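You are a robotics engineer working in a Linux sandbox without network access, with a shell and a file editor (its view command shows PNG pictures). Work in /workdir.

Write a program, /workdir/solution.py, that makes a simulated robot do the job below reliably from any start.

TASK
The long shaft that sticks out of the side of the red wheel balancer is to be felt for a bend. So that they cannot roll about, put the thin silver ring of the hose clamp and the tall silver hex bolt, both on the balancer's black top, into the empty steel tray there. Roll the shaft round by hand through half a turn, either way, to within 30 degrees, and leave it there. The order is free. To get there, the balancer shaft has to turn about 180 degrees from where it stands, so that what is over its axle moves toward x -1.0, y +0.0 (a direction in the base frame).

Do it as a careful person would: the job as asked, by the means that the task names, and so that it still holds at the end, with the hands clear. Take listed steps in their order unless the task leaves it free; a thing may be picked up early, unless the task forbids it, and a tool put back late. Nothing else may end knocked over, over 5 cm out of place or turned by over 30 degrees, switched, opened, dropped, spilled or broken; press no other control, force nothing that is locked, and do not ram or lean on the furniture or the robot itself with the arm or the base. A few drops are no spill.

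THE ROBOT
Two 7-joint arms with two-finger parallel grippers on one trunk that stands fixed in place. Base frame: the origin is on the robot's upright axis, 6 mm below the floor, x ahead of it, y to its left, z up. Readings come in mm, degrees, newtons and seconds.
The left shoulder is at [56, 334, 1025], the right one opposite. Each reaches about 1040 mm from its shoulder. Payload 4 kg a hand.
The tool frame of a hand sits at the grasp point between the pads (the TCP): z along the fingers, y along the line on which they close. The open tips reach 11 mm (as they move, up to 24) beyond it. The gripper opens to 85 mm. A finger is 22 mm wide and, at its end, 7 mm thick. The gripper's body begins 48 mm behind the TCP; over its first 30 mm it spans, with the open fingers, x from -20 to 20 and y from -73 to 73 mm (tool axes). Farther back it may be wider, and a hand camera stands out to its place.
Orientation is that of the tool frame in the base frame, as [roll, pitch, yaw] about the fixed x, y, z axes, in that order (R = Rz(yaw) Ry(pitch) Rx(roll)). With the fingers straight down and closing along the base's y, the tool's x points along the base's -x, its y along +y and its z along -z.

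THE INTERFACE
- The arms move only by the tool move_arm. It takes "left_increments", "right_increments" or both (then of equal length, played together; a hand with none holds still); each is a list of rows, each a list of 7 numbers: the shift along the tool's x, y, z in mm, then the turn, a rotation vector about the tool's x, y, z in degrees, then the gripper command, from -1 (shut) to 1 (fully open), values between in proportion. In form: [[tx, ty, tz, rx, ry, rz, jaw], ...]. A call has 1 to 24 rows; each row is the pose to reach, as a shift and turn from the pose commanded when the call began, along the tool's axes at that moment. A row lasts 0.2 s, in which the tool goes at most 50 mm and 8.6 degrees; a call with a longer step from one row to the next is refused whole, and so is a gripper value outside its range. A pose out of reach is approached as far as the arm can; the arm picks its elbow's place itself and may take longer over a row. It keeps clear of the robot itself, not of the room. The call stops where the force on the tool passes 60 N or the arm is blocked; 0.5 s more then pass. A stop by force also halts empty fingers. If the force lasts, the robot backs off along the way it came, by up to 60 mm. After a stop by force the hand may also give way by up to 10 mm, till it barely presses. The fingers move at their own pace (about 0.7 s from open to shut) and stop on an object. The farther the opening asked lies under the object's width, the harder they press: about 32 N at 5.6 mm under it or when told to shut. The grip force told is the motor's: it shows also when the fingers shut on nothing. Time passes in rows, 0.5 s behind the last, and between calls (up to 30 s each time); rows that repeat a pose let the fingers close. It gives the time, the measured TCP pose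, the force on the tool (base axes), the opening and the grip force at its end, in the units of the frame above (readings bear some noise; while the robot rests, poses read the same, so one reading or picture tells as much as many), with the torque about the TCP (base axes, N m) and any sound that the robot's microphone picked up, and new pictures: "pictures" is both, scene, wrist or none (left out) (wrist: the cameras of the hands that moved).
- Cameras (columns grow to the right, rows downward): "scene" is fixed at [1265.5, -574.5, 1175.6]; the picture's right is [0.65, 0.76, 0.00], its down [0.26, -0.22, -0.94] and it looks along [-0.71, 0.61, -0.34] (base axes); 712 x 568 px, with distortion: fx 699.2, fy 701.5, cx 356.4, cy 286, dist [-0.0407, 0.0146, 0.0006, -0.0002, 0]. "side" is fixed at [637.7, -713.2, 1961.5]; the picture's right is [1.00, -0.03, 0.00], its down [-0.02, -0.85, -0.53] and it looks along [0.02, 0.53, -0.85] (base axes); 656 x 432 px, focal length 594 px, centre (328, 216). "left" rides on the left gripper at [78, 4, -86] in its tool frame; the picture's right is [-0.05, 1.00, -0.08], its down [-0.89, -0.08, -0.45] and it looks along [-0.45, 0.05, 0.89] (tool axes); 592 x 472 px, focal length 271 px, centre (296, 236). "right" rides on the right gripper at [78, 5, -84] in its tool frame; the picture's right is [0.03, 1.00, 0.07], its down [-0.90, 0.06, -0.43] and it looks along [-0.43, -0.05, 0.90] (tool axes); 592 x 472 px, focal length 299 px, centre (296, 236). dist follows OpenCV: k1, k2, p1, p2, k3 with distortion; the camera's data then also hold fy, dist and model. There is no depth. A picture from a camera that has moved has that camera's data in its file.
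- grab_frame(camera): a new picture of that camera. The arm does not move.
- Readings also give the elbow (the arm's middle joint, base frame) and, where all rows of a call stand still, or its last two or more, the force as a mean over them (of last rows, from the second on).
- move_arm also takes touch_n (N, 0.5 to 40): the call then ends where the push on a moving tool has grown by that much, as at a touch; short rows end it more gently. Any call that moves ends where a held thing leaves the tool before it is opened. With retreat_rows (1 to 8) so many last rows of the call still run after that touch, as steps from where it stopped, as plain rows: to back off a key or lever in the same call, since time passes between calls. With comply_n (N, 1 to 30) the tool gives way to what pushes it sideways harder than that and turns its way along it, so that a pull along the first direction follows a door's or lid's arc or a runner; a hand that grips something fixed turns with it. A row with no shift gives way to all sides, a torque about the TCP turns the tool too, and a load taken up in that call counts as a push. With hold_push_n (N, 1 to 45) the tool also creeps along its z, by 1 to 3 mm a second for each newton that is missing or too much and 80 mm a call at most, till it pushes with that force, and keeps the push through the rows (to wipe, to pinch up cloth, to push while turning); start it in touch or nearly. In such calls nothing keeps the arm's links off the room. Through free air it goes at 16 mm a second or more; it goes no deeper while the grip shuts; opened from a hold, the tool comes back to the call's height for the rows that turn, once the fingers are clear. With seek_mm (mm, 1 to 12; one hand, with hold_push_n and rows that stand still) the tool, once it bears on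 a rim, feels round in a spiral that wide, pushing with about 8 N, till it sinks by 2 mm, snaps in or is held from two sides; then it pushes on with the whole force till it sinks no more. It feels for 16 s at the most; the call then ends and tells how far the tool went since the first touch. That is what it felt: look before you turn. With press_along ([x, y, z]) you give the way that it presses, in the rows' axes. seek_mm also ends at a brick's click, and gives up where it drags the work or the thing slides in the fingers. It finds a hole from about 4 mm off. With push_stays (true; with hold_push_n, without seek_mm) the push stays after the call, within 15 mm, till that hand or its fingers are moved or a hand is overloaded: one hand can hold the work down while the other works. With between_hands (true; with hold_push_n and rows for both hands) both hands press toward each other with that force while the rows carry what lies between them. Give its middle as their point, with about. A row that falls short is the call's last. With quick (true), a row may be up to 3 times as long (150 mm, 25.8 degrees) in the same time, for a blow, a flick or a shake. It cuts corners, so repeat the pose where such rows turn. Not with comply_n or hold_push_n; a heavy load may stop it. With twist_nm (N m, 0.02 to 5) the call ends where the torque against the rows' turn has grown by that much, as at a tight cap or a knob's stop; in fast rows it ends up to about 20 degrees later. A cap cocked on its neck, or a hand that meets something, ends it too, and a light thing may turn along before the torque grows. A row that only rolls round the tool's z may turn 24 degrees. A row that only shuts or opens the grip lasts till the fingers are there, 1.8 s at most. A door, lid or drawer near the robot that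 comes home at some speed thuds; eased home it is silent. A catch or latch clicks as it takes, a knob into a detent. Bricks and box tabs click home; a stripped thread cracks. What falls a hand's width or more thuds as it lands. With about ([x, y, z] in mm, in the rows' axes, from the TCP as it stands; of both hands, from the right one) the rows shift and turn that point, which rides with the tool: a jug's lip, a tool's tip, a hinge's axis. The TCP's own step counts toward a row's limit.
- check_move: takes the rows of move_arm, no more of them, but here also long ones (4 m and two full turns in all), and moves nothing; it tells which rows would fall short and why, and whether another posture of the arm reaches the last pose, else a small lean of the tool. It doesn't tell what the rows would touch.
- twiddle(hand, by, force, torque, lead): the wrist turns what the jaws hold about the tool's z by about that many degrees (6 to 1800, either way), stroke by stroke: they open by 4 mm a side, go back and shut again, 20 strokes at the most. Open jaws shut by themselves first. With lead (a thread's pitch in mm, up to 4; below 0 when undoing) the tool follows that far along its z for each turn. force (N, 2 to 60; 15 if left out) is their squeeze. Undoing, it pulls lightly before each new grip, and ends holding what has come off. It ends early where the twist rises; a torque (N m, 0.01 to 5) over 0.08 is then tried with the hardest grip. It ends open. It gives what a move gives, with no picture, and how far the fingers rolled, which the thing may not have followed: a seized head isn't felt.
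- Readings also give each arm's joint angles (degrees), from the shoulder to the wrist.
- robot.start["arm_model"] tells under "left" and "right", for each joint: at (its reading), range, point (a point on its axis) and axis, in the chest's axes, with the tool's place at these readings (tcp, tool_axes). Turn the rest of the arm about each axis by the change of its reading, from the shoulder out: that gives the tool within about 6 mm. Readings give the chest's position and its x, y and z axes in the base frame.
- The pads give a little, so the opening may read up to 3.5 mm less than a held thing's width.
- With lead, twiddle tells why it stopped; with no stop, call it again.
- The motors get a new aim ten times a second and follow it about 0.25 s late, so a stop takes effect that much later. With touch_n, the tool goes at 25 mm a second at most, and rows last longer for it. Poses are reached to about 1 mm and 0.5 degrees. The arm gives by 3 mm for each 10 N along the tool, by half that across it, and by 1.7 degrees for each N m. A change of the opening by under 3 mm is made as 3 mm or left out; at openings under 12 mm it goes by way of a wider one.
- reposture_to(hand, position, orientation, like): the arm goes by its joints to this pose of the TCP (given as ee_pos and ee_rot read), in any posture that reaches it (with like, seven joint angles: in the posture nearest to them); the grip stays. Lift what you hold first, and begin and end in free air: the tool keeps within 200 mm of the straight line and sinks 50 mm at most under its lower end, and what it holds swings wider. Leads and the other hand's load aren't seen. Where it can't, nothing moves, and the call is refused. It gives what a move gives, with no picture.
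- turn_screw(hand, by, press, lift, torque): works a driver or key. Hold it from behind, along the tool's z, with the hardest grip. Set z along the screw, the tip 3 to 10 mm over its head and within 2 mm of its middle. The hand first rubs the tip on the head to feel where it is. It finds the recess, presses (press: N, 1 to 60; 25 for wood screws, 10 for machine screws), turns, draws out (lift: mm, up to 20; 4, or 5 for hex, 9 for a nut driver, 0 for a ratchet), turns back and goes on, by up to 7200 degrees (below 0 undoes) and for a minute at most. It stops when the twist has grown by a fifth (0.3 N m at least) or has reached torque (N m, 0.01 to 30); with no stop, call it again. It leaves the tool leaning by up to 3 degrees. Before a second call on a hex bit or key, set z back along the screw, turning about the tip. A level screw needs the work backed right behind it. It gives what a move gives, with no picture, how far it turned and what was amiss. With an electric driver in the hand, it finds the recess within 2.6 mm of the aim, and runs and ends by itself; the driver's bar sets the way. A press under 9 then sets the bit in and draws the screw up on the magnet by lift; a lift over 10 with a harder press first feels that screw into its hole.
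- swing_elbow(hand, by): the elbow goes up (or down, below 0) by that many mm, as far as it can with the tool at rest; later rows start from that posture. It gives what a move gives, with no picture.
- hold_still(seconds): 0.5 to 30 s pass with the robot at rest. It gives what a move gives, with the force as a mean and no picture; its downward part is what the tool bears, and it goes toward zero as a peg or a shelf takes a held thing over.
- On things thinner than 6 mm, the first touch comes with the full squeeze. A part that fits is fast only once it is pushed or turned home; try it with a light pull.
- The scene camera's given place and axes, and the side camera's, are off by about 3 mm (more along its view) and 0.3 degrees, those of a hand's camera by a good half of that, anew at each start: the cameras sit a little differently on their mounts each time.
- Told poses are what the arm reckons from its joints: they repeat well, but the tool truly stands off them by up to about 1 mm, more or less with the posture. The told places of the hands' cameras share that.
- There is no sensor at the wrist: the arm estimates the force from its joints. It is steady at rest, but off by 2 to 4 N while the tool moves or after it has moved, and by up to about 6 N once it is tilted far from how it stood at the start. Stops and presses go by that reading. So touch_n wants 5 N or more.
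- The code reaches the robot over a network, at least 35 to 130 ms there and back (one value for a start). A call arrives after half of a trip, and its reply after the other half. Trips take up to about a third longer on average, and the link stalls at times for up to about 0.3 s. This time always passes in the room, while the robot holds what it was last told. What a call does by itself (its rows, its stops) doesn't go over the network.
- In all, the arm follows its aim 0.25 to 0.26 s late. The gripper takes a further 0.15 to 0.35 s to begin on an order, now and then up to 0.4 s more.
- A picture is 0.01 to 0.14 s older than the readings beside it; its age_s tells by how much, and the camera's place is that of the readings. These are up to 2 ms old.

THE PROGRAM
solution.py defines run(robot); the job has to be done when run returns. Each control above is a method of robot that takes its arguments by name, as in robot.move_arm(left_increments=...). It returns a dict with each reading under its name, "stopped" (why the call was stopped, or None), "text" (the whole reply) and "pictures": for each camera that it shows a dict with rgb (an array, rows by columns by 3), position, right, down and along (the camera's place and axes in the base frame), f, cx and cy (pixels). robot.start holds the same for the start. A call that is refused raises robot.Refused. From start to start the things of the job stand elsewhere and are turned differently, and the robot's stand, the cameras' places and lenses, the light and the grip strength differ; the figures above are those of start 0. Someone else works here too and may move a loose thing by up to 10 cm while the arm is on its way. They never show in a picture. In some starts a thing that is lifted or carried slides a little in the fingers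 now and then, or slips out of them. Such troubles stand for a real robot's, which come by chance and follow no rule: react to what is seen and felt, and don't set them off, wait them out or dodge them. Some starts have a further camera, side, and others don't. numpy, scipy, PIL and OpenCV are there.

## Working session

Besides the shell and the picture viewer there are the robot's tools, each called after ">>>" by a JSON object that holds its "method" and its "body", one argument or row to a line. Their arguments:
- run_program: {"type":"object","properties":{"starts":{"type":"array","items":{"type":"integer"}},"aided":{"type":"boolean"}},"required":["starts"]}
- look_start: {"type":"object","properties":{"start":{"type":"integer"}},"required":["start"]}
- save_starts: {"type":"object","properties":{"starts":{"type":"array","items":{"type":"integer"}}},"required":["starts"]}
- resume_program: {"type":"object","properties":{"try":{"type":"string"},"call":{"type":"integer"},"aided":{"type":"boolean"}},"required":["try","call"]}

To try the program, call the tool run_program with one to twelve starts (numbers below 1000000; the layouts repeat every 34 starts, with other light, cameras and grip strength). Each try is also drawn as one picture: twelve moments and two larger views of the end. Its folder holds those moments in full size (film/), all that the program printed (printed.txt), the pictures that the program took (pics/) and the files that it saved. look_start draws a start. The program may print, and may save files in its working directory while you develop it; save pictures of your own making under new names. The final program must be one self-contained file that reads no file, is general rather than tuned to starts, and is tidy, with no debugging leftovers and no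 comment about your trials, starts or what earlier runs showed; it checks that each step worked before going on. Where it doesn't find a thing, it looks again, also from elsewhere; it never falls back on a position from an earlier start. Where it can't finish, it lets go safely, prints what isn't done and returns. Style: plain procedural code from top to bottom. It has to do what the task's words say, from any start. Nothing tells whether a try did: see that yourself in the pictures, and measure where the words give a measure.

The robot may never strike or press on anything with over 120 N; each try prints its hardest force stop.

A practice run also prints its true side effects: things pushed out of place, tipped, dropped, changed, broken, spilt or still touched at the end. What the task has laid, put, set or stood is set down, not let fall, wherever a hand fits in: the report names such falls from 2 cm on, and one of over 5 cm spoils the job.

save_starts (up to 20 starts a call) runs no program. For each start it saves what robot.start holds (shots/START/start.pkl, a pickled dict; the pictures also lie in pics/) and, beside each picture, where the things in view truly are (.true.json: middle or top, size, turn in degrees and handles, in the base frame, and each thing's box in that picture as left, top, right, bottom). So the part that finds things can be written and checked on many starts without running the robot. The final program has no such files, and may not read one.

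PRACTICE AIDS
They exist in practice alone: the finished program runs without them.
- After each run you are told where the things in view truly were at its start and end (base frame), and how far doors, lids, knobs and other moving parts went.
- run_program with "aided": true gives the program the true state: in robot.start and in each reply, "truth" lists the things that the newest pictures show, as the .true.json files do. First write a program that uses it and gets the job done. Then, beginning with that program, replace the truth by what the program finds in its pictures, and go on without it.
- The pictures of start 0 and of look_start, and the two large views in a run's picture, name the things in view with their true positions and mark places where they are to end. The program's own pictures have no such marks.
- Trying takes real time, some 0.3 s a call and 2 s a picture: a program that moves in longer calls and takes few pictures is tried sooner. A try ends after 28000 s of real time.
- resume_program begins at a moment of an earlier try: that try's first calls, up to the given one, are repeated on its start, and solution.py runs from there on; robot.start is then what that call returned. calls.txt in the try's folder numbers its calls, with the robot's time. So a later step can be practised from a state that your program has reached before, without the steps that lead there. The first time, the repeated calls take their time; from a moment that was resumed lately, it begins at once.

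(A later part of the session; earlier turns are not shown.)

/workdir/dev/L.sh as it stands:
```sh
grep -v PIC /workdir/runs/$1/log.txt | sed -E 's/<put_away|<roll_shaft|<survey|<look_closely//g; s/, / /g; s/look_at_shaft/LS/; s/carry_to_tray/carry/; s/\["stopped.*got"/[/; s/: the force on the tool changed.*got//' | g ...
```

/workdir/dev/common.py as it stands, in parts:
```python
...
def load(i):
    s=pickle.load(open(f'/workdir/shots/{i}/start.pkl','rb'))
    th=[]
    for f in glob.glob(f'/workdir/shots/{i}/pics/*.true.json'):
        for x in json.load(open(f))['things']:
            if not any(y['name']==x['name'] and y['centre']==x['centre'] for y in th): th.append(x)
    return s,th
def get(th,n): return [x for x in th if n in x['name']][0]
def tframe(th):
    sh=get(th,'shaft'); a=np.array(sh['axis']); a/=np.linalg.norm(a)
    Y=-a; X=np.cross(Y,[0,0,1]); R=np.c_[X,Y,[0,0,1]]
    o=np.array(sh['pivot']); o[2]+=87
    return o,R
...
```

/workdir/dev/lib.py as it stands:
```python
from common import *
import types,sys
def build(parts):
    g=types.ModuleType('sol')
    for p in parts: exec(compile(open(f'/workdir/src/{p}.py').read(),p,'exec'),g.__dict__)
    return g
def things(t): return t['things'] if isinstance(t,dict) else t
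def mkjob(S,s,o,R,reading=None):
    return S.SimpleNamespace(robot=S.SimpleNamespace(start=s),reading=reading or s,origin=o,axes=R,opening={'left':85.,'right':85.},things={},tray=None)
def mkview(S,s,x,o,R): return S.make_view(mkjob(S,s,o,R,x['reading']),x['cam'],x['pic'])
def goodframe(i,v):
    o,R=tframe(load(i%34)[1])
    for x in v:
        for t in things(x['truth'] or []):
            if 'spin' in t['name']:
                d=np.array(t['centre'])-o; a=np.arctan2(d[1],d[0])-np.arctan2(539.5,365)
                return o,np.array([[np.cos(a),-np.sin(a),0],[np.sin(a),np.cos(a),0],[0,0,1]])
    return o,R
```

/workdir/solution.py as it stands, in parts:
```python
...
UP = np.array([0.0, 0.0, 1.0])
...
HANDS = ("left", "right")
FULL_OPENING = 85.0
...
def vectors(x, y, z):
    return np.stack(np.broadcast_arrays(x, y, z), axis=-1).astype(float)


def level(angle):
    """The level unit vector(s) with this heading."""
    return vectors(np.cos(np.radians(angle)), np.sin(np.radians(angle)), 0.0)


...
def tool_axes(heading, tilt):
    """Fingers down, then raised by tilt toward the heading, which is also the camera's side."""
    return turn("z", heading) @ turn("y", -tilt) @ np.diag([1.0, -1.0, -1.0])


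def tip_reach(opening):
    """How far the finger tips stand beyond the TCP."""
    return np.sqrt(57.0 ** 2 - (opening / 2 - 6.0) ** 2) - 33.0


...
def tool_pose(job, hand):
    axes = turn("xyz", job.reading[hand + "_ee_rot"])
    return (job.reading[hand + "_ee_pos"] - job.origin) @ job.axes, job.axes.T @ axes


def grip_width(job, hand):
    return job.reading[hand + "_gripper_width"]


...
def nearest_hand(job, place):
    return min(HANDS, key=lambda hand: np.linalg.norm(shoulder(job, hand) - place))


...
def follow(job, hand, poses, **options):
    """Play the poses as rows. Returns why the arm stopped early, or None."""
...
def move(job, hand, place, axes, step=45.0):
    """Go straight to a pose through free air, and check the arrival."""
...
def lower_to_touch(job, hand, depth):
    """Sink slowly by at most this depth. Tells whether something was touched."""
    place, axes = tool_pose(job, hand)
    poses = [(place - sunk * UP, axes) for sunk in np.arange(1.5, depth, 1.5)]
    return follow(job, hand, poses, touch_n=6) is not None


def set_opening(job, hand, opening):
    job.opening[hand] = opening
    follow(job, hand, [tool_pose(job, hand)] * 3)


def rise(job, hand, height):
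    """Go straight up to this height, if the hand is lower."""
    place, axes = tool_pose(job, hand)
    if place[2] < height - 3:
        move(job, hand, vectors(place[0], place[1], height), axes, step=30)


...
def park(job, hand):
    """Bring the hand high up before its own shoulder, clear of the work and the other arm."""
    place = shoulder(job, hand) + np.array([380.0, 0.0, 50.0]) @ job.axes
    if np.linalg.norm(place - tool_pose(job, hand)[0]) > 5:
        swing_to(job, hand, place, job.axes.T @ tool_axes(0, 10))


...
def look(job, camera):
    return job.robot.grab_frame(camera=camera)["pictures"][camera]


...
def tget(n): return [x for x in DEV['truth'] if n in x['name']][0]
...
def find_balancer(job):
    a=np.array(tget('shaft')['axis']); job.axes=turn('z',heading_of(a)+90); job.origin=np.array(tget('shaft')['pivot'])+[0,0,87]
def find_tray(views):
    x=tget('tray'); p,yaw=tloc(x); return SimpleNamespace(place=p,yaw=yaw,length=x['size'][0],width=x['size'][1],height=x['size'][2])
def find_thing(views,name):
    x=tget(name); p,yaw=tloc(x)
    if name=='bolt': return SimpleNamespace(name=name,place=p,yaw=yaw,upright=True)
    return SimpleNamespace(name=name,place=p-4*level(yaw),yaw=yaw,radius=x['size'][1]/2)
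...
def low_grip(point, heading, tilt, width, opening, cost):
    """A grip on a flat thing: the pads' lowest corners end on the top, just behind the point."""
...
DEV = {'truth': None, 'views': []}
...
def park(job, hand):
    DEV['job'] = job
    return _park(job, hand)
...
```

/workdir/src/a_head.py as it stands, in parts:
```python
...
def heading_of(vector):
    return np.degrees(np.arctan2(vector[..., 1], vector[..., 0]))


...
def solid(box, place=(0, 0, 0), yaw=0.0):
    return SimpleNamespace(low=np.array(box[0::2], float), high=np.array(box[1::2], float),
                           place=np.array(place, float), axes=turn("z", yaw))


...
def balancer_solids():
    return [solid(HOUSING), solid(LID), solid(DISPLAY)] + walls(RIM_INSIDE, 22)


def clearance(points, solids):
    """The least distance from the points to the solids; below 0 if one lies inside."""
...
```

```bash
cd /workdir && grep -E "PIC" runs/006_start2/log.txt | cut -c1-330; bash dev/L.sh 006_start2 | sed -n 20,75p | cut -c1-200
```

```text
3 PIC left look [('clamp', [605.0, -413.0, 770.0], 0), (' tray', [453.0, -535.0, 782.0], 0), (' bolt', [784.0, -616.0, 793.0], 0), ('shaft', [208.0, -834.0, 677.0], -0.0)]
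4 PIC right look [('clamp', [605.0, -413.0, 770.0], 0), (' tray', [453.0, -535.0, 782.0], 0), (' bolt', [784.0, -616.0, 793.0], 0), ('shaft', [208.0, -834.0, 677.0], -0.0)]
5 PIC scene look [('clamp', [605.0, -413.0, 770.0], 0), (' tray', [453.0, -535.0, 782.0], 0), (' bolt', [784.0, -616.0, 793.0], 0), ('shaft', [208.0, -834.0, 677.0], -0.0)]
7 PIC right look<look_at<survey [('clamp', [605.0, -413.0, 770.0], 0), (' tray', [453.0, -535.0, 782.0], 0), (' bolt', [784.0, -616.0, 793.0], 0), ('shaft', [208.0, -834.0, 677.0], -0.0)]
9 PIC right look<look_at<survey [('clamp', [605.0, -413.0, 770.0], 0), (' tray', [453.0, -535.0, 782.0], 0), (' bolt', [784.0, -616.0, 793.0], 0), ('shaft', [208.0, -834.0, 677.0], -0.0)]
11 PIC right look<look_at<survey [('clamp', [605.0, -413.0, 770.0], 0), (' tray', [453.0, -535.0, 782.0], 0), (' bolt', [784.0, -616.0, 793.0], 0), ('shaft', [208.0, -834.0, 677.0], -0.0)]
13 PIC right look<look_at<survey [('clamp', [605.0, -413.0, 770.0], 0), (' tray', [453.0, -535.0, 782.0], 0), (' bolt', [784.0, -616.0, 793.0], 0), ('shaft', [208.0, -834.0, 677.0], -0.0)]
15 PIC right look<look_at<survey [('clamp', [605.0, -413.0, 770.0], 0), (' tray', [453.0, -535.0, 782.0], 0), (' bolt', [784.0, -616.0, 793.0], 0), ('shaft', [208.0, -834.0, 677.0], -0.0)]
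17 PIC right look<look_at<survey [('clamp', [605.0, -413.0, 770.0], 0), (' tray', [453.0, -535.0, 782.0], 0), (' bolt', [784.0, -616.0, 793.0], 0), ('shaft', [208.0, -834.0, 677.0], -0.0)]
19 PIC right look<look_at<survey [('clamp', [605.0, -413.0, 770.0], 0), (' tray', [453.0, -535.0, 782.0], 0), (' bolt', [784.0, -616.0, 793.0], 0), ('shaft', [208.0, -834.0, 677.0], -0.0)]
21 PIC right look<look_at<look_closely<put_away [('clamp', [605.0, -413.0, 770.0], 0), (' tray', [453.0, -535.0, 782.0], 0), (' bolt', [784.0, -616.0, 793.0], 0), ('shaft', [208.0, -834.0, 677.0], -0.0)]
23 PIC right look<look_at<look_closely<put_away [('clamp', [605.0, -413.0, 770.0], 0), (' tray', [453.0, -535.0, 782.0], 0), (' bolt', [784.0, -616.0, 793.0], 0), ('shaft', [208.0, -834.0, 677.0], -0.0)]
25 PIC right look<look_at<look_closely<put_away [('clamp', [605.0, -413.0, 770.0], 0), (' tray', [453.0, -535.0, 782.0], 0), (' bolt', [784.0, -616.0, 793.0], 0), ('shaft', [208.0, -834.0, 677.0], -0.0)]
27 PIC right look<put_away [('clamp', [605.0, -413.0, 770.0], 0), (' tray', [453.0, -535.0, 782.0], 0), (' bolt', [784.0, -616.0, 793.0], 0), ('shaft', [208.0, -834.0, 677.0], -0.0)]
34 PIC right look<tray_has_moved<carry_to_tray<put_away [('clamp', [605.0, -413.0, 770.0], 0), (' tray', [453.0, -535.0, 782.0], 0), (' bolt', [509.0, -516.0, 847.0], 1), ('shaft', [208.0, -834.0, 677.0], -0.0)]
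35 PIC scene look<tray_has_moved<carry_to_tray<put_away [('clamp', [605.0, -413.0, 770.0], 0), (' tray', [453.0, -535.0, 782.0], 0), (' bolt', [509.0, -516.0, 847.0], 1), ('shaft', [208.0, -834.0, 677.0], -0.0)]
42 PIC right look<look_at<look_closely<put_away [('clamp', [605.0, -413.0, 770.0], 0), (' tray', [453.0, -535.0, 782.0], 0), (' bolt', [509.0, -516.0, 797.0], 0), ('shaft', [208.0, -834.0, 677.0], -0.0)]
44 PIC right look<look_at<look_closely<put_away [('clamp', [605.0, -413.0, 770.0], 0), (' tray', [453.0, -535.0, 782.0], 0), (' bolt', [509.0, -516.0, 797.0], 0), ('shaft', [208.0, -834.0, 677.0], -0.0)]
46 PIC right look<look_at<look_closely<put_away [('clamp', [605.0, -413.0, 770.0], 0), (' tray', [453.0, -535.0, 782.0], 0), (' bolt', [509.0, -516.0, 797.0], 0), ('shaft', [208.0, -834.0, 677.0], -0.0)]
48 PIC right look<look_at<look_closely<put_away [('clamp', [605.0, -413.0, 770.0], 0), (' tray', [453.0, -535.0, 782.0], 0), (' bolt', [509.0, -516.0, 797.0], 0), ('shaft', [208.0, -834.0, 677.0], -0.0)]
50 PIC right look<look_at<look_closely<put_away [('clamp', [605.0, -413.0, 770.0], 0), (' tray', [453.0, -535.0, 782.0], 0), (' bolt', [509.0, -516.0, 797.0], 0), ('shaft', [208.0, -834.0, 677.0], -0.0)]
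52 PIC right look<look_at<look_closely<put_away [('clamp', [605.0, -413.0, 770.0], 0), (' tray', [453.0, -535.0, 782.0], 0), (' bolt', [509.0, -516.0, 797.0], 0), ('shaft', [208.0, -834.0, 677.0], -0.0)]
54 PIC right look<put_away [('clamp', [605.0, -413.0, 770.0], 0), (' tray', [453.0, -535.0, 782.0], 0), (' bolt', [509.0, -516.0, 797.0], 0), ('shaft', [208.0, -834.0, 677.0], -0.0)]
64 PIC right look<tray_has_moved<carry_to_tray<put_away [('clamp', [404.0, -576.0, 824.0], 0), (' tray', [453.0, -535.0, 782.0], 0), (' bolt', [488.0, -551.0, 776.0], 95), ('shaft', [208.0, -834.0, 677.0], -0.0)]
65 PIC scene look<tray_has_moved<carry_to_tray<put_away [('clamp', [404.0, -576.0, 824.0], 0), (' tray', [453.0, -535.0, 782.0], 0), (' bolt', [488.0, -551.0, 776.0], 95), ('shaft', [208.0, -834.0, 677.0], -0.0)]
72 PIC right look<look_at<look_closely<put_away [('clamp', [404.0, -576.0, 774.0], 0), (' tray', [453.0, -535.0, 782.0], 0), (' bolt', [488.0, -551.0, 776.0], 95), ('shaft', [208.0, -834.0, 677.0], -0.0)]
74 PIC right look<look_at<look_closely<put_away [('clamp', [404.0, -576.0, 774.0], 0), (' tray', [453.0, -535.0, 782.0], 0), (' bolt', [488.0, -551.0, 776.0], 95), ('shaft', [208.0, -834.0, 677.0], -0.0)]
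76 PIC right look<look_at<look_closely<put_away [('clamp', [404.0, -576.0, 774.0], 0), (' tray', [453.0, -535.0, 782.0], 0), (' bolt', [488.0, -551.0, 776.0], 95), ('shaft', [208.0, -834.0, 677.0], -0.0)]
81 PIC right look<look_at_shaft<roll_shaft [('clamp', [404.0, -576.0, 774.0], 0), (' tray', [453.0, -535.0, 782.0], 0), (' bolt', [488.0, -551.0, 776.0], 95), ('shaft', [208.0, -834.0, 677.0], -0.0)]
83 PIC right look<look_at_shaft<roll_shaft [('clamp', [404.0, -576.0, 774.0], 0), (' tray', [453.0, -535.0, 782.0], 0), (' bolt', [488.0, -551.0, 776.0], 95), ('shaft', [208.0, -834.0, 677.0], -0.0)]
97 PIC right look<look_at_shaft<roll_shaft [('clamp', [404.0, -576.0, 774.0], 0), (' tray', [453.0, -535.0, 782.0], 0), (' bolt', [488.0, -551.0, 776.0], 95), ('shaft', [208.0, -834.0, 677.0], 89.6)]
112 PIC right look<look_at_shaft<roll_shaft [('clamp', [404.0, -576.0, 774.0], 0), (' tray', [453.0, -535.0, 782.0], 0), (' bolt', [488.0, -551.0, 776.0], 95), ('shaft', [208.0, -834.0, 677.0], 179.2)]
36 68.9 r move<carry [502.8 -517.5 836.1] F [1.0 -1.8 3.7] w 11.2 20.9 q [-93 67 -61 127 3 -8 79]  
37 72.8 r lower_to_touch<carry [502.6 -517.5 817.8] F [1.0 -2.8 3.8] w 11.2 20.8 q [-92 70 -60 127 5 -10 80] stopped in row 16 (right hand) []
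38 74.5 r set_opening<carry [502.6 -517.5 817.8] F [1.2 -2.5 3.3] w 40.0 0.0 q [-92 70 -60 127 5 -10 80]  
39 76.9 r move<carry [503.2 -518.2 887.0] F [1.5 -2.2 2.4] w 40.0 0.1 q [-95 60 -66 126 1 -1 74]  
40 78.4 r move<rise [502.7 -518.2 893.6] F [1.1 -1.5 2.6] w 85.2 0.1 q [-96 59 -67 126 0 0 74]  
41 82.1 r move<look_at [477.8 -427.6 876.8] F [0.0 -0.9 0.1] w 85.2 0.0 q [18 21 35 127 -32 17 21]  
43 84.0 r move<look_at [425.3 -558.0 876.4] F [0.0 1.2 0.4] w 85.2 0.1 q [-21 20 19 126 -40 18 52]  
45 85.6 r move<look_at [425.4 -482.2 878.1] F [0.2 -0.5 0.8] w 85.2 0.1 q [-1 17 27 131 -32 17 33]  
47 87.9 r move<look_at [557.5 -334.1 875.5] F [0.3 -1.6 -0.1] w 85.2 0.0 q [23 28 30 114 -29 23 18]  
49 89.8 r move<look_at [537.4 -474.4 876.7] F [-0.5 -0.6 0.9] w 85.2 0.1 q [-6 26 19 114 -35 24 44]  
51 91.6 r move<look_at [522.3 -400.3 869.8] F [-0.5 -1.5 2.6] w 85.2 0.1 q [-26 25 -22 132 -44 -13 47]  
53 100.5 r move [604.3 -413.5 857.8] F [0.1 0.1 0.4] w 85.2 0.0 q [24 46 51 92 -39 52 0]  
55 107.5 r move [605.2 -413.9 857.8] F [0.4 0.4 0.1] w 85.2 0.1 q [24 46 51 91 -39 53 0]  
56 109.3 r set_opening<pick_up [605.3 -413.8 857.8] F [0.4 0.3 0.1] w 62.3 0.0 q [24 46 51 91 -39 53 0]  
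57 111.1 r move<pick_up [604.8 -413.8 805.8] F [-0.2 -0.8 0.2] w 62.3 0.0 q [22 50 47 94 -43 45 3]  
58 115.5 r lower_to_touch<pick_up [605.0 -414.1 783.9] F [-0.3 -0.8 1.1] w 62.3 0.0 q [20 52 45 95 -45 43 4] stopped in row 19 (right hand) []
59 117.0 r move<pick_up [603.9 -413.4 791.1] F [-0.7 -1.2 -0.4] w 62.3 0.0 q [21 51 45 95 -44 43 3]  
60 118.0 r move<pick_up [604.9 -413.8 789.5] F [-0.3 -0.8 0.3] w 62.3 0.0 q [21 51 45 95 -44 43 4]  
61 120.3 r set_opening<pick_up [604.8 -413.8 789.7] F [-0.3 -0.9 0.3] w 38.1 33.9 q [21 51 45 95 -44 43 4]  
62 122.3 r move<carry [604.7 -414.2 839.5] F [0.3 -0.5 -1.3] w 38.1 33.7 q [22 47 48 93 -40 49 1]  
63 126.5 r move<carry [407.1 -572.8 844.0] F [0.7 0.7 -0.5] w 38.1 34.0 q [-19 29 29 116 -37 37 80]  
66 128.6 r move<carry [405.7 -572.9 813.7] F [-0.2 -1.1 1.1] w 38.1 34.0 q [-22 32 25 118 -41 32 85]  
67 132.6 r lower_to_touch<carry [406.4 -572.9 794.2] F [-0.2 -0.7 1.6] w 38.1 34.4 q [-24 35 22 118 -44 29 87] stopped in row 16 (right hand) []
68 134.2 r set_opening<carry [406.5 -572.9 794.2] F [-0.1 -0.7 1.1] w 61.7 0.1 q [-24 35 22 118 -44 29 87]  
69 136.6 r move<carry [406.3 -573.6 863.6] F [0.0 -1.2 0.0] w 61.7 0.1 q [-19 27 30 114 -33 40 76]  
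70 137.8 r move<rise [406.7 -573.2 893.6] F [0.1 -1.0 0.0] w 85.2 0.1 q [-17 24 32 112 -29 45 72]  
71 140.3 r move<look_at [383.8 -469.1 884.0] F [0.9 -0.8 -0.5] w 85.2 0.1 q [19 16 50 131 -25 27 15]  
73 142.2 r move<look_at [306.4 -584.7 884.1] F [0.9 1.5 0.4] w 85.2 0.1 q [-13 15 43 131 -32 29 48]  
75 143.8 r move<look_at [345.9 -527.1 883.0] F [-0.9 -1.4 -0.8] w 85.2 0.0 q [5 15 48 132 -28 27 31]  
77 145.6 r move<rise [345.4 -526.8 944.4] F [-0.4 -0.6 -1.2] w 85.2 0.1 q [18 5 57 126 -9 38 11]  
78 149.9 r swing_to<park<park [438.4 -335.1 1075.3] F [0.0 -1.1 0.2] w 85.2 0.1 q [-18 3 -18 99 1 68 0]  
79 155.4 r move<LS [126.6 -882.0 805.8] F [1.0 0.1 -1.1] w 85.2 0.1 q [-82 44 12 93 -32 41 61]  
80 156.4 r move<LS [122.7 -890.2 802.6] F [0.9 -0.2 -0.7] w 85.2 0.0 q [-83 44 12 91 -32 41 60]  
82 158.3 r move<LS [25.0 -839.5 776.2] F [0.4 -0.2 0.6] w 85.2 0.0 q [-113 46 -5 103 -45 34 91]  
84 162.4 r move<stroke [107.3 -958.7 735.2] F [-0.8 0.0 0.2] w 60.5 0.2 q [-77 70 34 49 -39 77 -23]  
85 164.6 r move<stroke [114.0 -950.0 672.5] F [0.1 -1.3 2.1] w 60.5 0.1 q [-77 75 32 52 -40 70 -22]  
86 166.5 r set_opening<stroke [113.6 -949.7 673.2] F [-1.0 0.8 4.3] w 31.3 34.9 q [-77 74 32 53 -40 70 -22]  
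87 170.3 r stroke [115.9 -951.7 674.4] F [-2.7 1.4 4.2] w 31.3 35.1 q [-106 71 0 81 -73 49 42]  
88 172.5 r set_opening<stroke [115.9 -951.7 674.4] F [0.1 -0.4 2.2] w 60.1 0.0 q [-106 71 0 81 -73 49 42]  
89 175.0 r move<stroke [74.5 -932.8 716.3] F [1.1 -0.7 1.3] w 60.1 0.1 q [-109 66 2 84 -70 54 42]  
90 177.9 r move<stroke [107.4 -957.8 736.3] F [0.2 -1.4 0.4] w 60.1 0.1 q [-78 70 32 50 -37 76 -23]  
91 180.1 r move<stroke [113.5 -949.3 671.9] F [-0.2 -0.9 1.6] w 60.1 0.1 q [-78 74 30 52 -38 70 -22]  
92 181.9 r set_opening<stroke [113.7 -949.4 672.1] F [-0.1 -1.0 1.9] w 31.3 34.4 q [-78 74 30 52 -38 70 -22]  
93 185.7 r stroke [116.7 -951.8 673.7] F [-0.9 1.6 0.9] w 31.3 35.0 q [-108 71 -3 81 -70 46 41]  
94 187.3 r set_opening<stroke [116.7 -951.7 673.7] F [-0.7 -0.7 1.8] w 60.1 0.1 q [-108 71 -3 81 -70 46 41]  
95 189.6 r move<stroke [73.4 -932.5 718.2] F [1.0 -2.4 1.3] w 60.1 0.2 q [-112 65 -1 84 -67 51 40]  
96 193.5 r move<LS [25.2 -840.5 775.9] F [-0.5 -0.8 0.8] w 85.2 0.0 q [-112 46 -4 103 -46 35 92]  
98 197.6 r move<stroke [107.5 -957.9 735.2] F [-0.6 0.2 0.1] w 60.1 0.1 q [-77 70 34 50 -39 77 -22]  
99 199.1 r raise_elbow<stroke [107.4 -958.0 736.3] F [-0.3 -1.3 0.0] w 60.1 0.1 q [-82 68 18 50 -24 73 -29]  
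100 201.5 r move<stroke [114.2 -949.3 671.7] F [-0.3 -1.5 0.7] w 60.1 0.0 q [-82 73 18 52 -26 66 -28]  
101 203.3 r set_opening<stroke [113.7 -949.8 672.0] F [-0.8 -0.8 0.6] w 31.6 34.7 q [-82 73 18 52 -26 66 -28]  
102 207.1 r stroke [116.5 -951.9 673.8] F [-0.5 -1.1 -0.1] w 31.3 34.6 q [-118 74 -23 81 -48 33 29]  
103 208.7 r set_opening<stroke [116.5 -951.8 673.6] F [-0.1 -0.7 0.7] w 60.1 0.1 q [-119 74 -23 80 -48 34 29]  
104 210.9 r move<stroke [73.8 -931.8 718.1] F [0.7 -0.9 0.7] w 60.1 0.1 q [-123 68 -22 84 -46 38 29]  
105 213.8 r move<stroke [108.0 -958.2 735.2] F [-0.3 -0.4 2.1] w 60.1 0.1 q [-84 68 15 49 -21 73 -30]  
106 216.0 r move<stroke [113.5 -950.4 672.7] F [0.2 -0.9 1.7] w 60.1 0.1 q [-83 73 14 52 -22 66 -29]  
```

```bash
cd /workdir && ls runs/006_start2 runs/006_start2/film; grep -E "PIC" runs/006_start13/log.txt | cut -c1-330 | sed -n 12,40p
```

```text
runs/006_start2:
calls.txt
film
film.png
log.txt
pics
printed.txt
solution.py
views.pkl

runs/006_start2/film:
00_0s.png
01_16s.png
02_35s.png
03_53s.png
04_67s.png
05_84s.png
06_107s.png
07_127s.png
08_150s.png
09_170s.png
10_201s.png
11_236s.png
23 PIC left look<look_at<look_closely<put_away [('clamp', [215.0, 753.0, 774.0], 0), (' tray', [316.0, 580.0, 785.0], 0), (' bolt', [412.0, 736.0, 796.0], 0), ('shaft', [644.0, 295.0, 680.0], -0.0)]
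25 PIC left look<look_at<look_closely<put_away [('clamp', [215.0, 753.0, 774.0], 0), (' tray', [316.0, 580.0, 785.0], 0), (' bolt', [412.0, 736.0, 796.0], 0), ('shaft', [644.0, 295.0, 680.0], -0.0)]
27 PIC left look<put_away [('clamp', [215.0, 753.0, 774.0], 0), (' tray', [316.0, 580.0, 785.0], 0), (' bolt', [412.0, 736.0, 796.0], 0), ('shaft', [644.0, 295.0, 680.0], -0.0)]
34 PIC left look<tray_has_moved<carry_to_tray<put_away [('clamp', [215.0, 753.0, 774.0], 0), (' tray', [316.0, 580.0, 785.0], 0), (' bolt', [289.0, 631.0, 849.0], 1), ('shaft', [644.0, 295.0, 680.0], -0.0)]
35 PIC scene look<tray_has_moved<carry_to_tray<put_away [('clamp', [215.0, 753.0, 774.0], 0), (' tray', [316.0, 580.0, 785.0], 0), (' bolt', [289.0, 631.0, 849.0], 1), ('shaft', [644.0, 295.0, 680.0], -0.0)]
42 PIC left look<look_at<look_closely<put_away [('clamp', [215.0, 753.0, 774.0], 0), (' tray', [316.0, 580.0, 785.0], 0), (' bolt', [289.0, 631.0, 800.0], 0), ('shaft', [644.0, 295.0, 680.0], -0.0)]
44 PIC left look<look_at<look_closely<put_away [('clamp', [215.0, 753.0, 774.0], 0), (' tray', [316.0, 580.0, 785.0], 0), (' bolt', [289.0, 631.0, 800.0], 0), ('shaft', [644.0, 295.0, 680.0], -0.0)]
46 PIC left look<look_at<look_closely<put_away [('clamp', [215.0, 753.0, 774.0], 0), (' tray', [316.0, 580.0, 785.0], 0), (' bolt', [289.0, 631.0, 800.0], 0), ('shaft', [644.0, 295.0, 680.0], -0.0)]
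48 PIC left look<look_at<look_closely<put_away [('clamp', [215.0, 753.0, 774.0], 0), (' tray', [316.0, 580.0, 785.0], 0), (' bolt', [289.0, 631.0, 800.0], 0), ('shaft', [644.0, 295.0, 680.0], -0.0)]
50 PIC left look<look_at<look_closely<put_away [('clamp', [215.0, 753.0, 774.0], 0), (' tray', [316.0, 580.0, 785.0], 0), (' bolt', [289.0, 631.0, 800.0], 0), ('shaft', [644.0, 295.0, 680.0], -0.0)]
52 PIC left look<look_at<look_closely<put_away [('clamp', [215.0, 753.0, 774.0], 0), (' tray', [316.0, 580.0, 785.0], 0), (' bolt', [289.0, 631.0, 800.0], 0), ('shaft', [644.0, 295.0, 680.0], -0.0)]
54 PIC left look<put_away [('clamp', [215.0, 753.0, 774.0], 0), (' tray', [316.0, 580.0, 785.0], 0), (' bolt', [289.0, 631.0, 800.0], 0), ('shaft', [644.0, 295.0, 680.0], -0.0)]
64 PIC left look<tray_has_moved<carry_to_tray<put_away [('clamp', [365.0, 555.0, 827.0], 0), (' tray', [316.0, 580.0, 785.0], 0), (' bolt', [321.0, 606.0, 779.0], 95), ('shaft', [644.0, 295.0, 680.0], -0.0)]
65 PIC scene look<tray_has_moved<carry_to_tray<put_away [('clamp', [365.0, 555.0, 827.0], 0), (' tray', [316.0, 580.0, 785.0], 0), (' bolt', [321.0, 606.0, 779.0], 95), ('shaft', [644.0, 295.0, 680.0], -0.0)]
72 PIC left look<look_at<look_closely<put_away [('clamp', [365.0, 555.0, 778.0], 0), (' tray', [316.0, 580.0, 785.0], 0), (' bolt', [321.0, 606.0, 779.0], 95), ('shaft', [644.0, 295.0, 680.0], -0.0)]
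74 PIC left look<look_at<look_closely<put_away [('clamp', [365.0, 555.0, 778.0], 0), (' tray', [316.0, 580.0, 785.0], 0), (' bolt', [321.0, 606.0, 779.0], 95), ('shaft', [644.0, 295.0, 680.0], -0.0)]
76 PIC left look<look_at<look_closely<put_away [('clamp', [365.0, 555.0, 778.0], 0), (' tray', [316.0, 580.0, 785.0], 0), (' bolt', [321.0, 606.0, 779.0], 95), ('shaft', [644.0, 295.0, 680.0], -0.0)]
80 PIC left look<look_at_shaft<roll_shaft [('clamp', [365.0, 555.0, 778.0], 0), (' tray', [316.0, 580.0, 785.0], 0), (' bolt', [321.0, 606.0, 779.0], 95), ('shaft', [644.0, 295.0, 680.0], -0.0)]
82 PIC left look<look_at_shaft<roll_shaft [('clamp', [365.0, 555.0, 778.0], 0), (' tray', [316.0, 580.0, 785.0], 0), (' bolt', [321.0, 606.0, 779.0], 95), ('shaft', [644.0, 295.0, 680.0], -0.0)]
96 PIC left look<look_at_shaft<roll_shaft [('clamp', [365.0, 555.0, 778.0], 0), (' tray', [316.0, 580.0, 785.0], 0), (' bolt', [321.0, 606.0, 779.0], 95), ('shaft', [644.0, 295.0, 680.0], 89.1)]
110 PIC left look<look_at_shaft<roll_shaft [('clamp', [365.0, 555.0, 778.0], 0), (' tray', [316.0, 580.0, 785.0], 0), (' bolt', [321.0, 606.0, 779.0], 95), ('shaft', [644.0, 295.0, 680.0], 176.3)]
```

```bash
cd /workdir
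python3 -c "
import sys; sys.path.insert(0,'dev')
from common import *
s,t=load(7)
import numpy as np
np.set_printoptions(precision=2,suppress=True,linewidth=160)
for h in ('left','right'):
    m=s['arm_model'][h]
    for k in m: print(h,k,np.array(m[k]).round(2).tolist())
print([k for k in s])
for i in (0,34,1,35,13,47):
    s,t=load(i); o,R=tframe(t)
    print(i,o,[(x['name'][-5:],((np.array(x['centre'])-o)@R).round(0).tolist(),x['yaw'],x['size']) for x in t if x['name'][-4:] in ('lamp','tray','bolt')])
"
cat dev/wr.py
cat > src/x_exp.py <<'E'
def run(robot):
    job = SimpleNamespace(robot=robot, reading=robot.start, origin=np.zeros(3), axes=np.eye(3),
                          opening=dict.fromkeys(HANDS, FULL_OPENING), tray=None, things={})
    DEV['job'] = job
    for hand in HANDS:
        park(job, hand)
    find_balancer(job)
    job.tray = find_tray(0)
    ring = find_thing(0, 'hose clamp'); x=tget('clamp')
    hand = nearest_hand(job, ring.place)
    P = lambda *a: print(*a, tool_pose(job, hand)[0].round(1), job.reading[hand+'_wrist_force'])
    print(vars(ring))
    axes = tool_axes(0, 0)
    job.opening[hand] = 50
    move(job, hand, vectors(-20, 715, 130), axes)
    move(job, hand, vectors(-20, 715, 40), axes)
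    lower_to_touch(job, hand, 30); P('floor', tip_reach(50), grip_width(job, hand))
    z = tool_pose(job, hand)[0][2]
    for up in (2, 7, 13):
        move(job, hand, vectors(-20, 715, z + up), axes)
        follow(job, hand, [(vectors(-20, 715 + d, z + up), axes) for d in np.arange(1, 24, 1.0)], touch_n=6); P('rim', up, grip_width(job, hand))
    move(job, hand, vectors(-20, 715, z + 13), axes)
    rise(job, hand, 110)
    look(job, hand); look(job,'scene'); ring = find_thing(0, 'hose clamp'); print(ring.place)
    set_opening(job, hand, 0)
    axes = tool_axes(0, 15)
    g = low_grip(ring.place + 2*level(0), 0, 15, 0, 0, 0)
    move(job, hand, g.place + 70 * UP, axes)
    move(job, hand, g.place + 25 * UP, axes)
    look(job, hand); look(job,'scene'); ring = find_thing(0, 'hose clamp'); print(ring.place)
    g = low_grip(ring.place + 2*level(0), 0, 15, 0, 0, 0)
    move(job, hand, g.place + 45 * UP, axes)
    move(job, hand, g.place + 25 * UP, axes)
    lower_to_touch(job, hand, 32); P('ring', g.place)
    p = tool_pose(job, hand)[0]
    print(follow(job, hand, [(p + d * level(-110) - 0.5 * UP, axes) for d in np.arange(2, 41, 2.0)])); P('dragged')
    rise(job, hand, 110)
    look(job, hand); look(job,'scene'); ring = find_thing(0, 'hose clamp'); print(ring.place)
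E
cat src/{a_head,b_move,c_look,d_stub,e_handle,f_shaft,x_exp,z_dev}.py > solution.py
```

```text
left at [17.28, 17.69, 40.74, 85.63, -11.64, 80.96, -155.98]
left range [[-175.0, 175.0], [-126.0, 126.0], [-175.0, 175.0], [2.0, 145.0], [-175.0, 175.0], [-117.0, 117.0], [-175.0, 175.0]]
left point [[60.0, 330.0, -128.4], [61.6, 335.1, 0.0], [124.5, 322.2, 200.4], [187.9, 297.5, 399.6], [378.4, 375.2, 365.6], [474.1, 417.4, 349.0], [474.3, 417.1, 181.5]]
left axis [[0.0, 0.0, -1.0], [0.3, 0.95, 0.0], [0.29, -0.09, 0.95], [-0.37, 0.91, 0.2], [0.9, 0.4, -0.16], [-0.41, 0.91, -0.0], [0.0, -0.0, -1.0]]
from lib import *
from scipy.spatial.transform import Rotation as Rot
S=build(['a_head','b_move'])
def wrist(sh,p,R):
    w=p-310*R[:,2]-sh; d=np.linalg.norm(w); u=w/d; a=(421**2-314**2+d*d)/2/d; n=S.UP-u[2]*u; n/=np.linalg.norm(n)
    e=a*u+np.sqrt(max(421**2-a*a,0))*n; z=(w-e)/np.linalg.norm(w-e); y=np.cross(u,S.UP); y/=np.linalg.norm(y); F=np.c_[np.cross(y,z),y,z]
    a,b,c=Rot.from_matrix(F.T@R).as_euler('ZYZ',degrees=True)
    return d,S.wrap(a+180),b,S.wrap(c+180),(e+sh)[1]
for i in (0,2,3,7,9,10,13,16,24):
    s,th=load(i); job=mkjob(S,s,*tframe(th)); p=np.array([0,-170,-87.]); h=S.nearest_hand(job,p); sh=S.shoulder(job,h)
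    print(i,h,sh.round())
    for tilt in (-20,0,30):
        A=np.array([wrist(sh,p,S.turn('y',-l)@S.tool_axes(-90,tilt)) for l in np.linspace(0,45,10)])
        print('   ',tilt,'span',A[[0,-1],0].round(),'j5',A[[0,-1],1].round(),'minbend',A[:,2].min().round(),'j7',A[[0,-1],3].round(),'elbY',A[:,4].min().round())Traceback (most recent call last):
  File "<string>", line 9, in <module>
    for k in m: print(h,k,np.array(m[k]).round(2).tolist())
                          ~~~~~~~~~~~~~~~~~~~~^^^
numpy._core._exceptions._UFuncOutputCastingError: Cannot cast ufunc 'multiply' output from dtype('float64') to dtype('bool') with casting rule 'same_kind'
```

>>> {"method": "run_program", "body": {
  "starts": [41],
  "aided": true
}}

```text
start 41: the program ran to its end; ended at 63 s after 28 calls; force stops 0; side effects: none; picture: runs/007_start41/film.png
truly, at the start (base frame, mm): hose clamp middle [690.0, 655.0, 763.0], turned -179.0 degrees; parts tray middle [649.0, 329.0, 776.0], turned 98.0 degrees; M12 x 50 hex bolt middle [841.0, 390.0, 786.0], turned -142.0 degrees; balancer shaft middle [679.0, -92.0, 670.0], turned to -0.0 degrees (shut 0.0, open 360.0); wheel weight middle [572.0, 488.0, 764.0], turned 7.0 degrees; wheel weight middle [577.0, 538.0, 764.0], turned -8.0 degrees; wheel weight middle [561.0, 588.0, 764.0], turned 4.0 degrees
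truly, at the end (base frame, mm): hose clamp middle [678.0, 617.0, 763.0], turned -179.0 degrees; parts tray middle [649.0, 329.0, 776.0], turned 98.0 degrees; M12 x 50 hex bolt middle [841.0, 390.0, 786.0], turned -142.0 degrees; balancer shaft middle [679.0, -92.0, 670.0], turned to -0.0 degrees (shut 0.0, open 360.0); wheel weight middle [568.0, 633.0, 764.0], turned 3.0 degrees; wheel weight middle [561.0, 588.0, 764.0], turned 4.0 degrees; wheel weight middle [577.0, 538.0, 764.0], turned -8.0 degrees; wheel weight middle [572.0, 488.0, 764.0], turned 7.0 degrees; blue fender cloth middle [320.0, -631.0, 1211.0], its own corners [[342.0, -821.0, 1073.0], [331.0, -519.0, 1027.0], [302.0, -478.0, 957.0], [309.0, -789.0, 959.0]], 8% lying open; balancer mode switch middle [1011.0, 651.0, 1015.0], turned to 0.0 degrees (shut 0.0, open 90.0); balancer calibrate button middle [1018.0, 551.0, 1014.0], slid to -0.0 (shut 0.0, open 4.0); balancer power switch middle [1007.0, 751.0, 1015.0], turned to 0.0 degrees (shut 0.0, open 90.0); balancer spin button middle [1021.0, 471.0, 1014.0], slid to -0.0 (shut 0.0, open 4.0); wheel weight middle [1022.0, 420.0, 764.0], turned 18.0 degrees; pin punch middle [816.0, 242.0, 763.0], turned 41.0 degrees
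truly, parts that move: balancer shaft turns from 0 (shut) to 360 (open) degrees: -0 at the start, -0 to -0 on the way, -0 at the end; balancer mode switch turns from 0 (shut) to 90 (open) degrees: 0 at the start, 0 to 0 on the way, 0 at the end; balancer power switch turns from 0 (shut) to 90 (open) degrees: 0 at the start, 0 to 0 on the way, 0 at the end; balancer calibrate button slides from 0 (shut) to 4 (open) mm: -0 at the start, -0 to -0 on the way, -0 at the end; balancer spin button slides from 0 (shut) to 4 (open) mm: -0 at the start, -0 to -0 on the way, -0 at the end
{'name': 'hose clamp', 'place': array([ 44.44664007, 735.8813642 ,   0.        ]), 'yaw': np.float64(-181.29061004263852), 'radius': 20.0}
floor 20.740115370177612 50.4 [-19.6 715.   21.2] [-0.1, -0.4, 1.7]
rim 2 50.0 [-19.9 731.   23.1] [-0.1, -0.1, 0.2]
rim 7 50.4 [-20.2 734.   28.1] [1.2, -2.9, 1.1]
rim 13 50.4 [-19.7 735.8  34.3] [0.1, -3.6, 1.2]
[ 44.44664007 735.8813642    0.        ]
[ 44.44664007 735.8813642    0.        ]
ring [ 41.94212707 735.8813642   25.72335045] [ 41.5 735.9  38.1] [-0.4, 1.7, 1.4]
None
dragged [ 28.1 698.7  38.4] [0.6, 1.6, 3.6]
[ 30.9374431  698.39134423   0.        ]
```

```bash
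cd /workdir
python3 -c "
import sys; sys.path.insert(0,'dev')
from lib import *
S=build(['a_head','b_move'])
for i in list(range(34))+[34,35,47]:
    s,t=load(i); o,R=tframe(t); y0=S.heading_of(R[:,0])
    L=lambda x:((np.array(x['centre'])-o)@R)*[1,1,0]
    sol=lambda x:S.solid((-x['size'][0]/2,x['size'][0]/2,-x['size'][1]/2,x['size'][1]/2,-5,5),L(x),x['yaw']-y0)
    cl=[sol(x) for x in t if 'weight' in x['name'] or 'punch' in x['name']]
    r,b,tr=get(t,'clamp'),get(t,'bolt'),get(t,'tray')
    print(i,o.round().astype(int),'ring',L(r)[:2].round().astype(int),'clut %d tray %d bal %d'%(S.clearance(L(r),cl),S.clearance(L(r),[sol(tr)]),S.clearance(L(r)+[0,0,5],S.balancer_solids())),'bolt',L(b)[:2].round().astype(int),'clut %d tray %d bal %d ring %d'%(S.clearance(L(b),cl),S.clearance(L(b),[sol(tr)]),S.clearance(L(b)+[0,0,5],S.balancer_solids()),np.linalg.norm(L(b)-L(r))))
print(get(t,'weight'),get(t,'punch'))
"; cat dev/fl.py
```

```text
from lib import *
S=build(['a_head','b_move','d0_edges'])
def pat(w,y):
    r,a=np.meshgrid(np.arange(52,80,1.),np.radians(np.arange(0,360,.5)),indexing='ij')
    P=S.vectors(-r*np.sin(a),y,-87+r*np.cos(a)); uv=S.project(w,P)
    e=(w.eye-(0,0,-87))*(1,0,1); e/=np.linalg.norm(e)
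    g=S.sample(np.log(w.rgb.mean(2).astype(np.float32)+15),uv); m=S.sample(w.clear,uv)*(((P-(0,0,-87))@e)/r>-.88)
    d=g-S.blur(g,4); d/=np.sqrt(S.blur(d*d,8)+1e-4)
    return d*m
for i in (13,0,7):
    s,v=V(f'005_start{i}'); o,R=goodframe(i,v); v=[x for x in v if 'shaft' in x['who']]
    W=[mkview(S,s,x,o,R) for x in v]
    for k in range(2,len(W)):
      out=[]
      for y in range(-8,9):
        a,b=pat(W[k%2],y),pat(W[k],y); c=np.fft.irfft((np.fft.rfft(b)*np.conj(np.fft.rfft(a))).sum(0))/np.sqrt((a*a).sum()*(b*b).sum())
        j=c.argmax(); c2=np.roll(c,-j)[10:-10]; out.append((c[j].round(2),y,j/2,c2.max().round(2)))
      print(i,k,get(things(v[k]['truth']),'shaft')['now'],*max(out))Traceback (most recent call last):
  File "<string>", line 11, in <module>
    print(i,o.round().astype(int),'ring',L(r)[:2].round().astype(int),'clut %d tray %d bal %d'%(S.clearance(L(r),cl),S.clearance(L(r),[sol(tr)]),S.clearance(L(r)+[0,0,5],S.balancer_solids())),'bolt',L(b)[:2].round().astype(int),'clut %d tray %d bal %d ring %d'%(S.clearance(L(b),cl),S.clearance(L(b),[sol(tr)]),S.clearance(L(b)+[0,0,5],S.balancer_solids()),np.linalg.norm(L(b)-L(r))))
                                                                      ~~~~~~~~~~~~~~~~~~~~~~~~^~~~~~~~~~~~~~~~~~~~~~~~~~~~~~~~~~~~~~~~~~~~~~~~~~~~~~~~~~~~~~~~~~~~~~~~~~~~~~~~~~~~~~~~~~~~~~~~~
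OverflowError: cannot convert float infinity to integer
```

```bash
cd /workdir && python3 -c "
import sys; sys.path.insert(0,'dev')
from lib import *
S=build(['a_head','b_move'])
A=[]
for i in list(range(34))+[34,35,47]:
    s,t=load(i); o,R=tframe(t); y0=S.heading_of(R[:,0])
    L=lambda x:((np.array(x['centre'])-o)@R)*[1,1,0]
    sol=lambda x:S.solid((-x['size'][0]/2,x['size'][0]/2,-x['size'][1]/2,x['size'][1]/2,-5,5),L(x),x['yaw']-y0)
    cl=[sol(x) for x in t if 'weight' in x['name'] or 'punch' in x['name']]
    r,b,tr=get(t,'clamp'),get(t,'bolt'),get(t,'tray')
    A.append([i,*L(r)[:2],min(999,S.clearance(L(r),cl)),S.clearance(L(r),[sol(tr)]),S.clearance(L(r)+[0,0,5],S.balancer_solids()),*L(b)[:2],min(999,S.clearance(L(b),cl)),S.clearance(L(b),[sol(tr)]),S.clearance(L(b)+[0,0,5],S.balancer_solids()),np.linalg.norm(L(b)-L(r))])
print('i ringXY clut tray bal | boltXY clut tray bal ring'); print(np.array(A).round().astype(int))
s,t=load(0);print(get(t,'weight'),get(t,'punch'))
"
```

```text
i ringXY clut tray bal | boltXY clut tray bal ring
[[   0  196  424  999  145  129  231  284  999  160   67  144]
 [   1   -5  641   66  111   80  283  449  165  122  104  346]
 [   2   45  567   83   68   30  311  522  231  206   31  271]
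 [   3   12  669   46  159   63  279  371  363  134  154  399]
 [   4  184  457  147  116   96  257  430  114  179  123   78]
 [   5  182  410  267  132  143  281  415  353  231  138   99]
 [   6    8  595   78   69   67  170  456  270  106   97  213]
 [   7   40  736  107  188   31  181  465  256  119   88  305]
 [   8   41  709   76  218   34  203  414  278  149  139  336]
 [   9   31  629  255   49   44  196  498   95  139   55  211]
 [  10    7  666   64  154   68  183  409  311   65  144  312]
 [  11  171  484  306  123   69  236  414  401  170  139   96]
 [  12  123  450  175   51  103  301  451  246  224  102  178]
 [  13   39  616  105   68   36  162  461  264   99   92  198]
 [  14   18  671  999  136   57  170  417  999   63  136  296]
 [  15    3  555   79   45   72  249  278  426  183   61  371]
 [  16   28  596  999   67   47  262  387  999  146  166  314]
 [  17  154  484  242   98   69  264  391  382  171  162  144]
 [  18  -12  725   54  148   42  247  507  201  193   46  339]
 [  19   -3  727   65  170   40  181  501  255   92   52  292]
 [  20  105  513  136   76   40  204  362  299  170  144  181]
 [  21    5  703   62  165   64  201  406   55  133  147  357]
 [  22   26  714   85  164   49  232  266  437  141   48  493]
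 [  23  166  454  218   83   99  265  498  301  191   55  109]
 [  24  148  451  265   70  102  320  446  417  241  107  172]
 [  25 -113  440  110   47   28  254  273  396  127   56  403]
 [  26  -12  704   51  166   63  300  486  205  224   67  380]
 [  27   43  706  124  190   32  296  483  225  253   70  337]
 [  28   28  621  105   47   47  301  401  439  241  152  351]
 [  29  -86  746   51  255   21  144  501  161   54   52  336]
 [  30    7  737   93  177   30  220  393  353  165  160  405]
 [  31    4  575   79   39   71  180  414  309   96  139  239]
 [  32   33  641   49  122   42  129  454  203   62   99  210]
 [  33  224  439   84  185  114  274  524  176  252   29   99]
 [  34  196  424  156  145  129  231  284   30  160   67  144]
 [  35   -5  641   66  111   80  283  450  368  122  103  346]
 [  47   39  616  105   68   36  162  461  264   99   92  198]]Traceback (most recent call last):
  File "<string>", line 14, in <module>
    s,t=load(0);print(get(t,'weight'),get(t,'punch'))
                      ~~~^^^^^^^^^^^^
  File "/workdir/dev/common.py", line 9, in get
    def get(th,n): return [x for x in th if n in x['name']][0]
                          ~~~~~~~~~~~~~~~~~~~~~~~~~~~~~~~~~^^^
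IndexError: list index out of range
```

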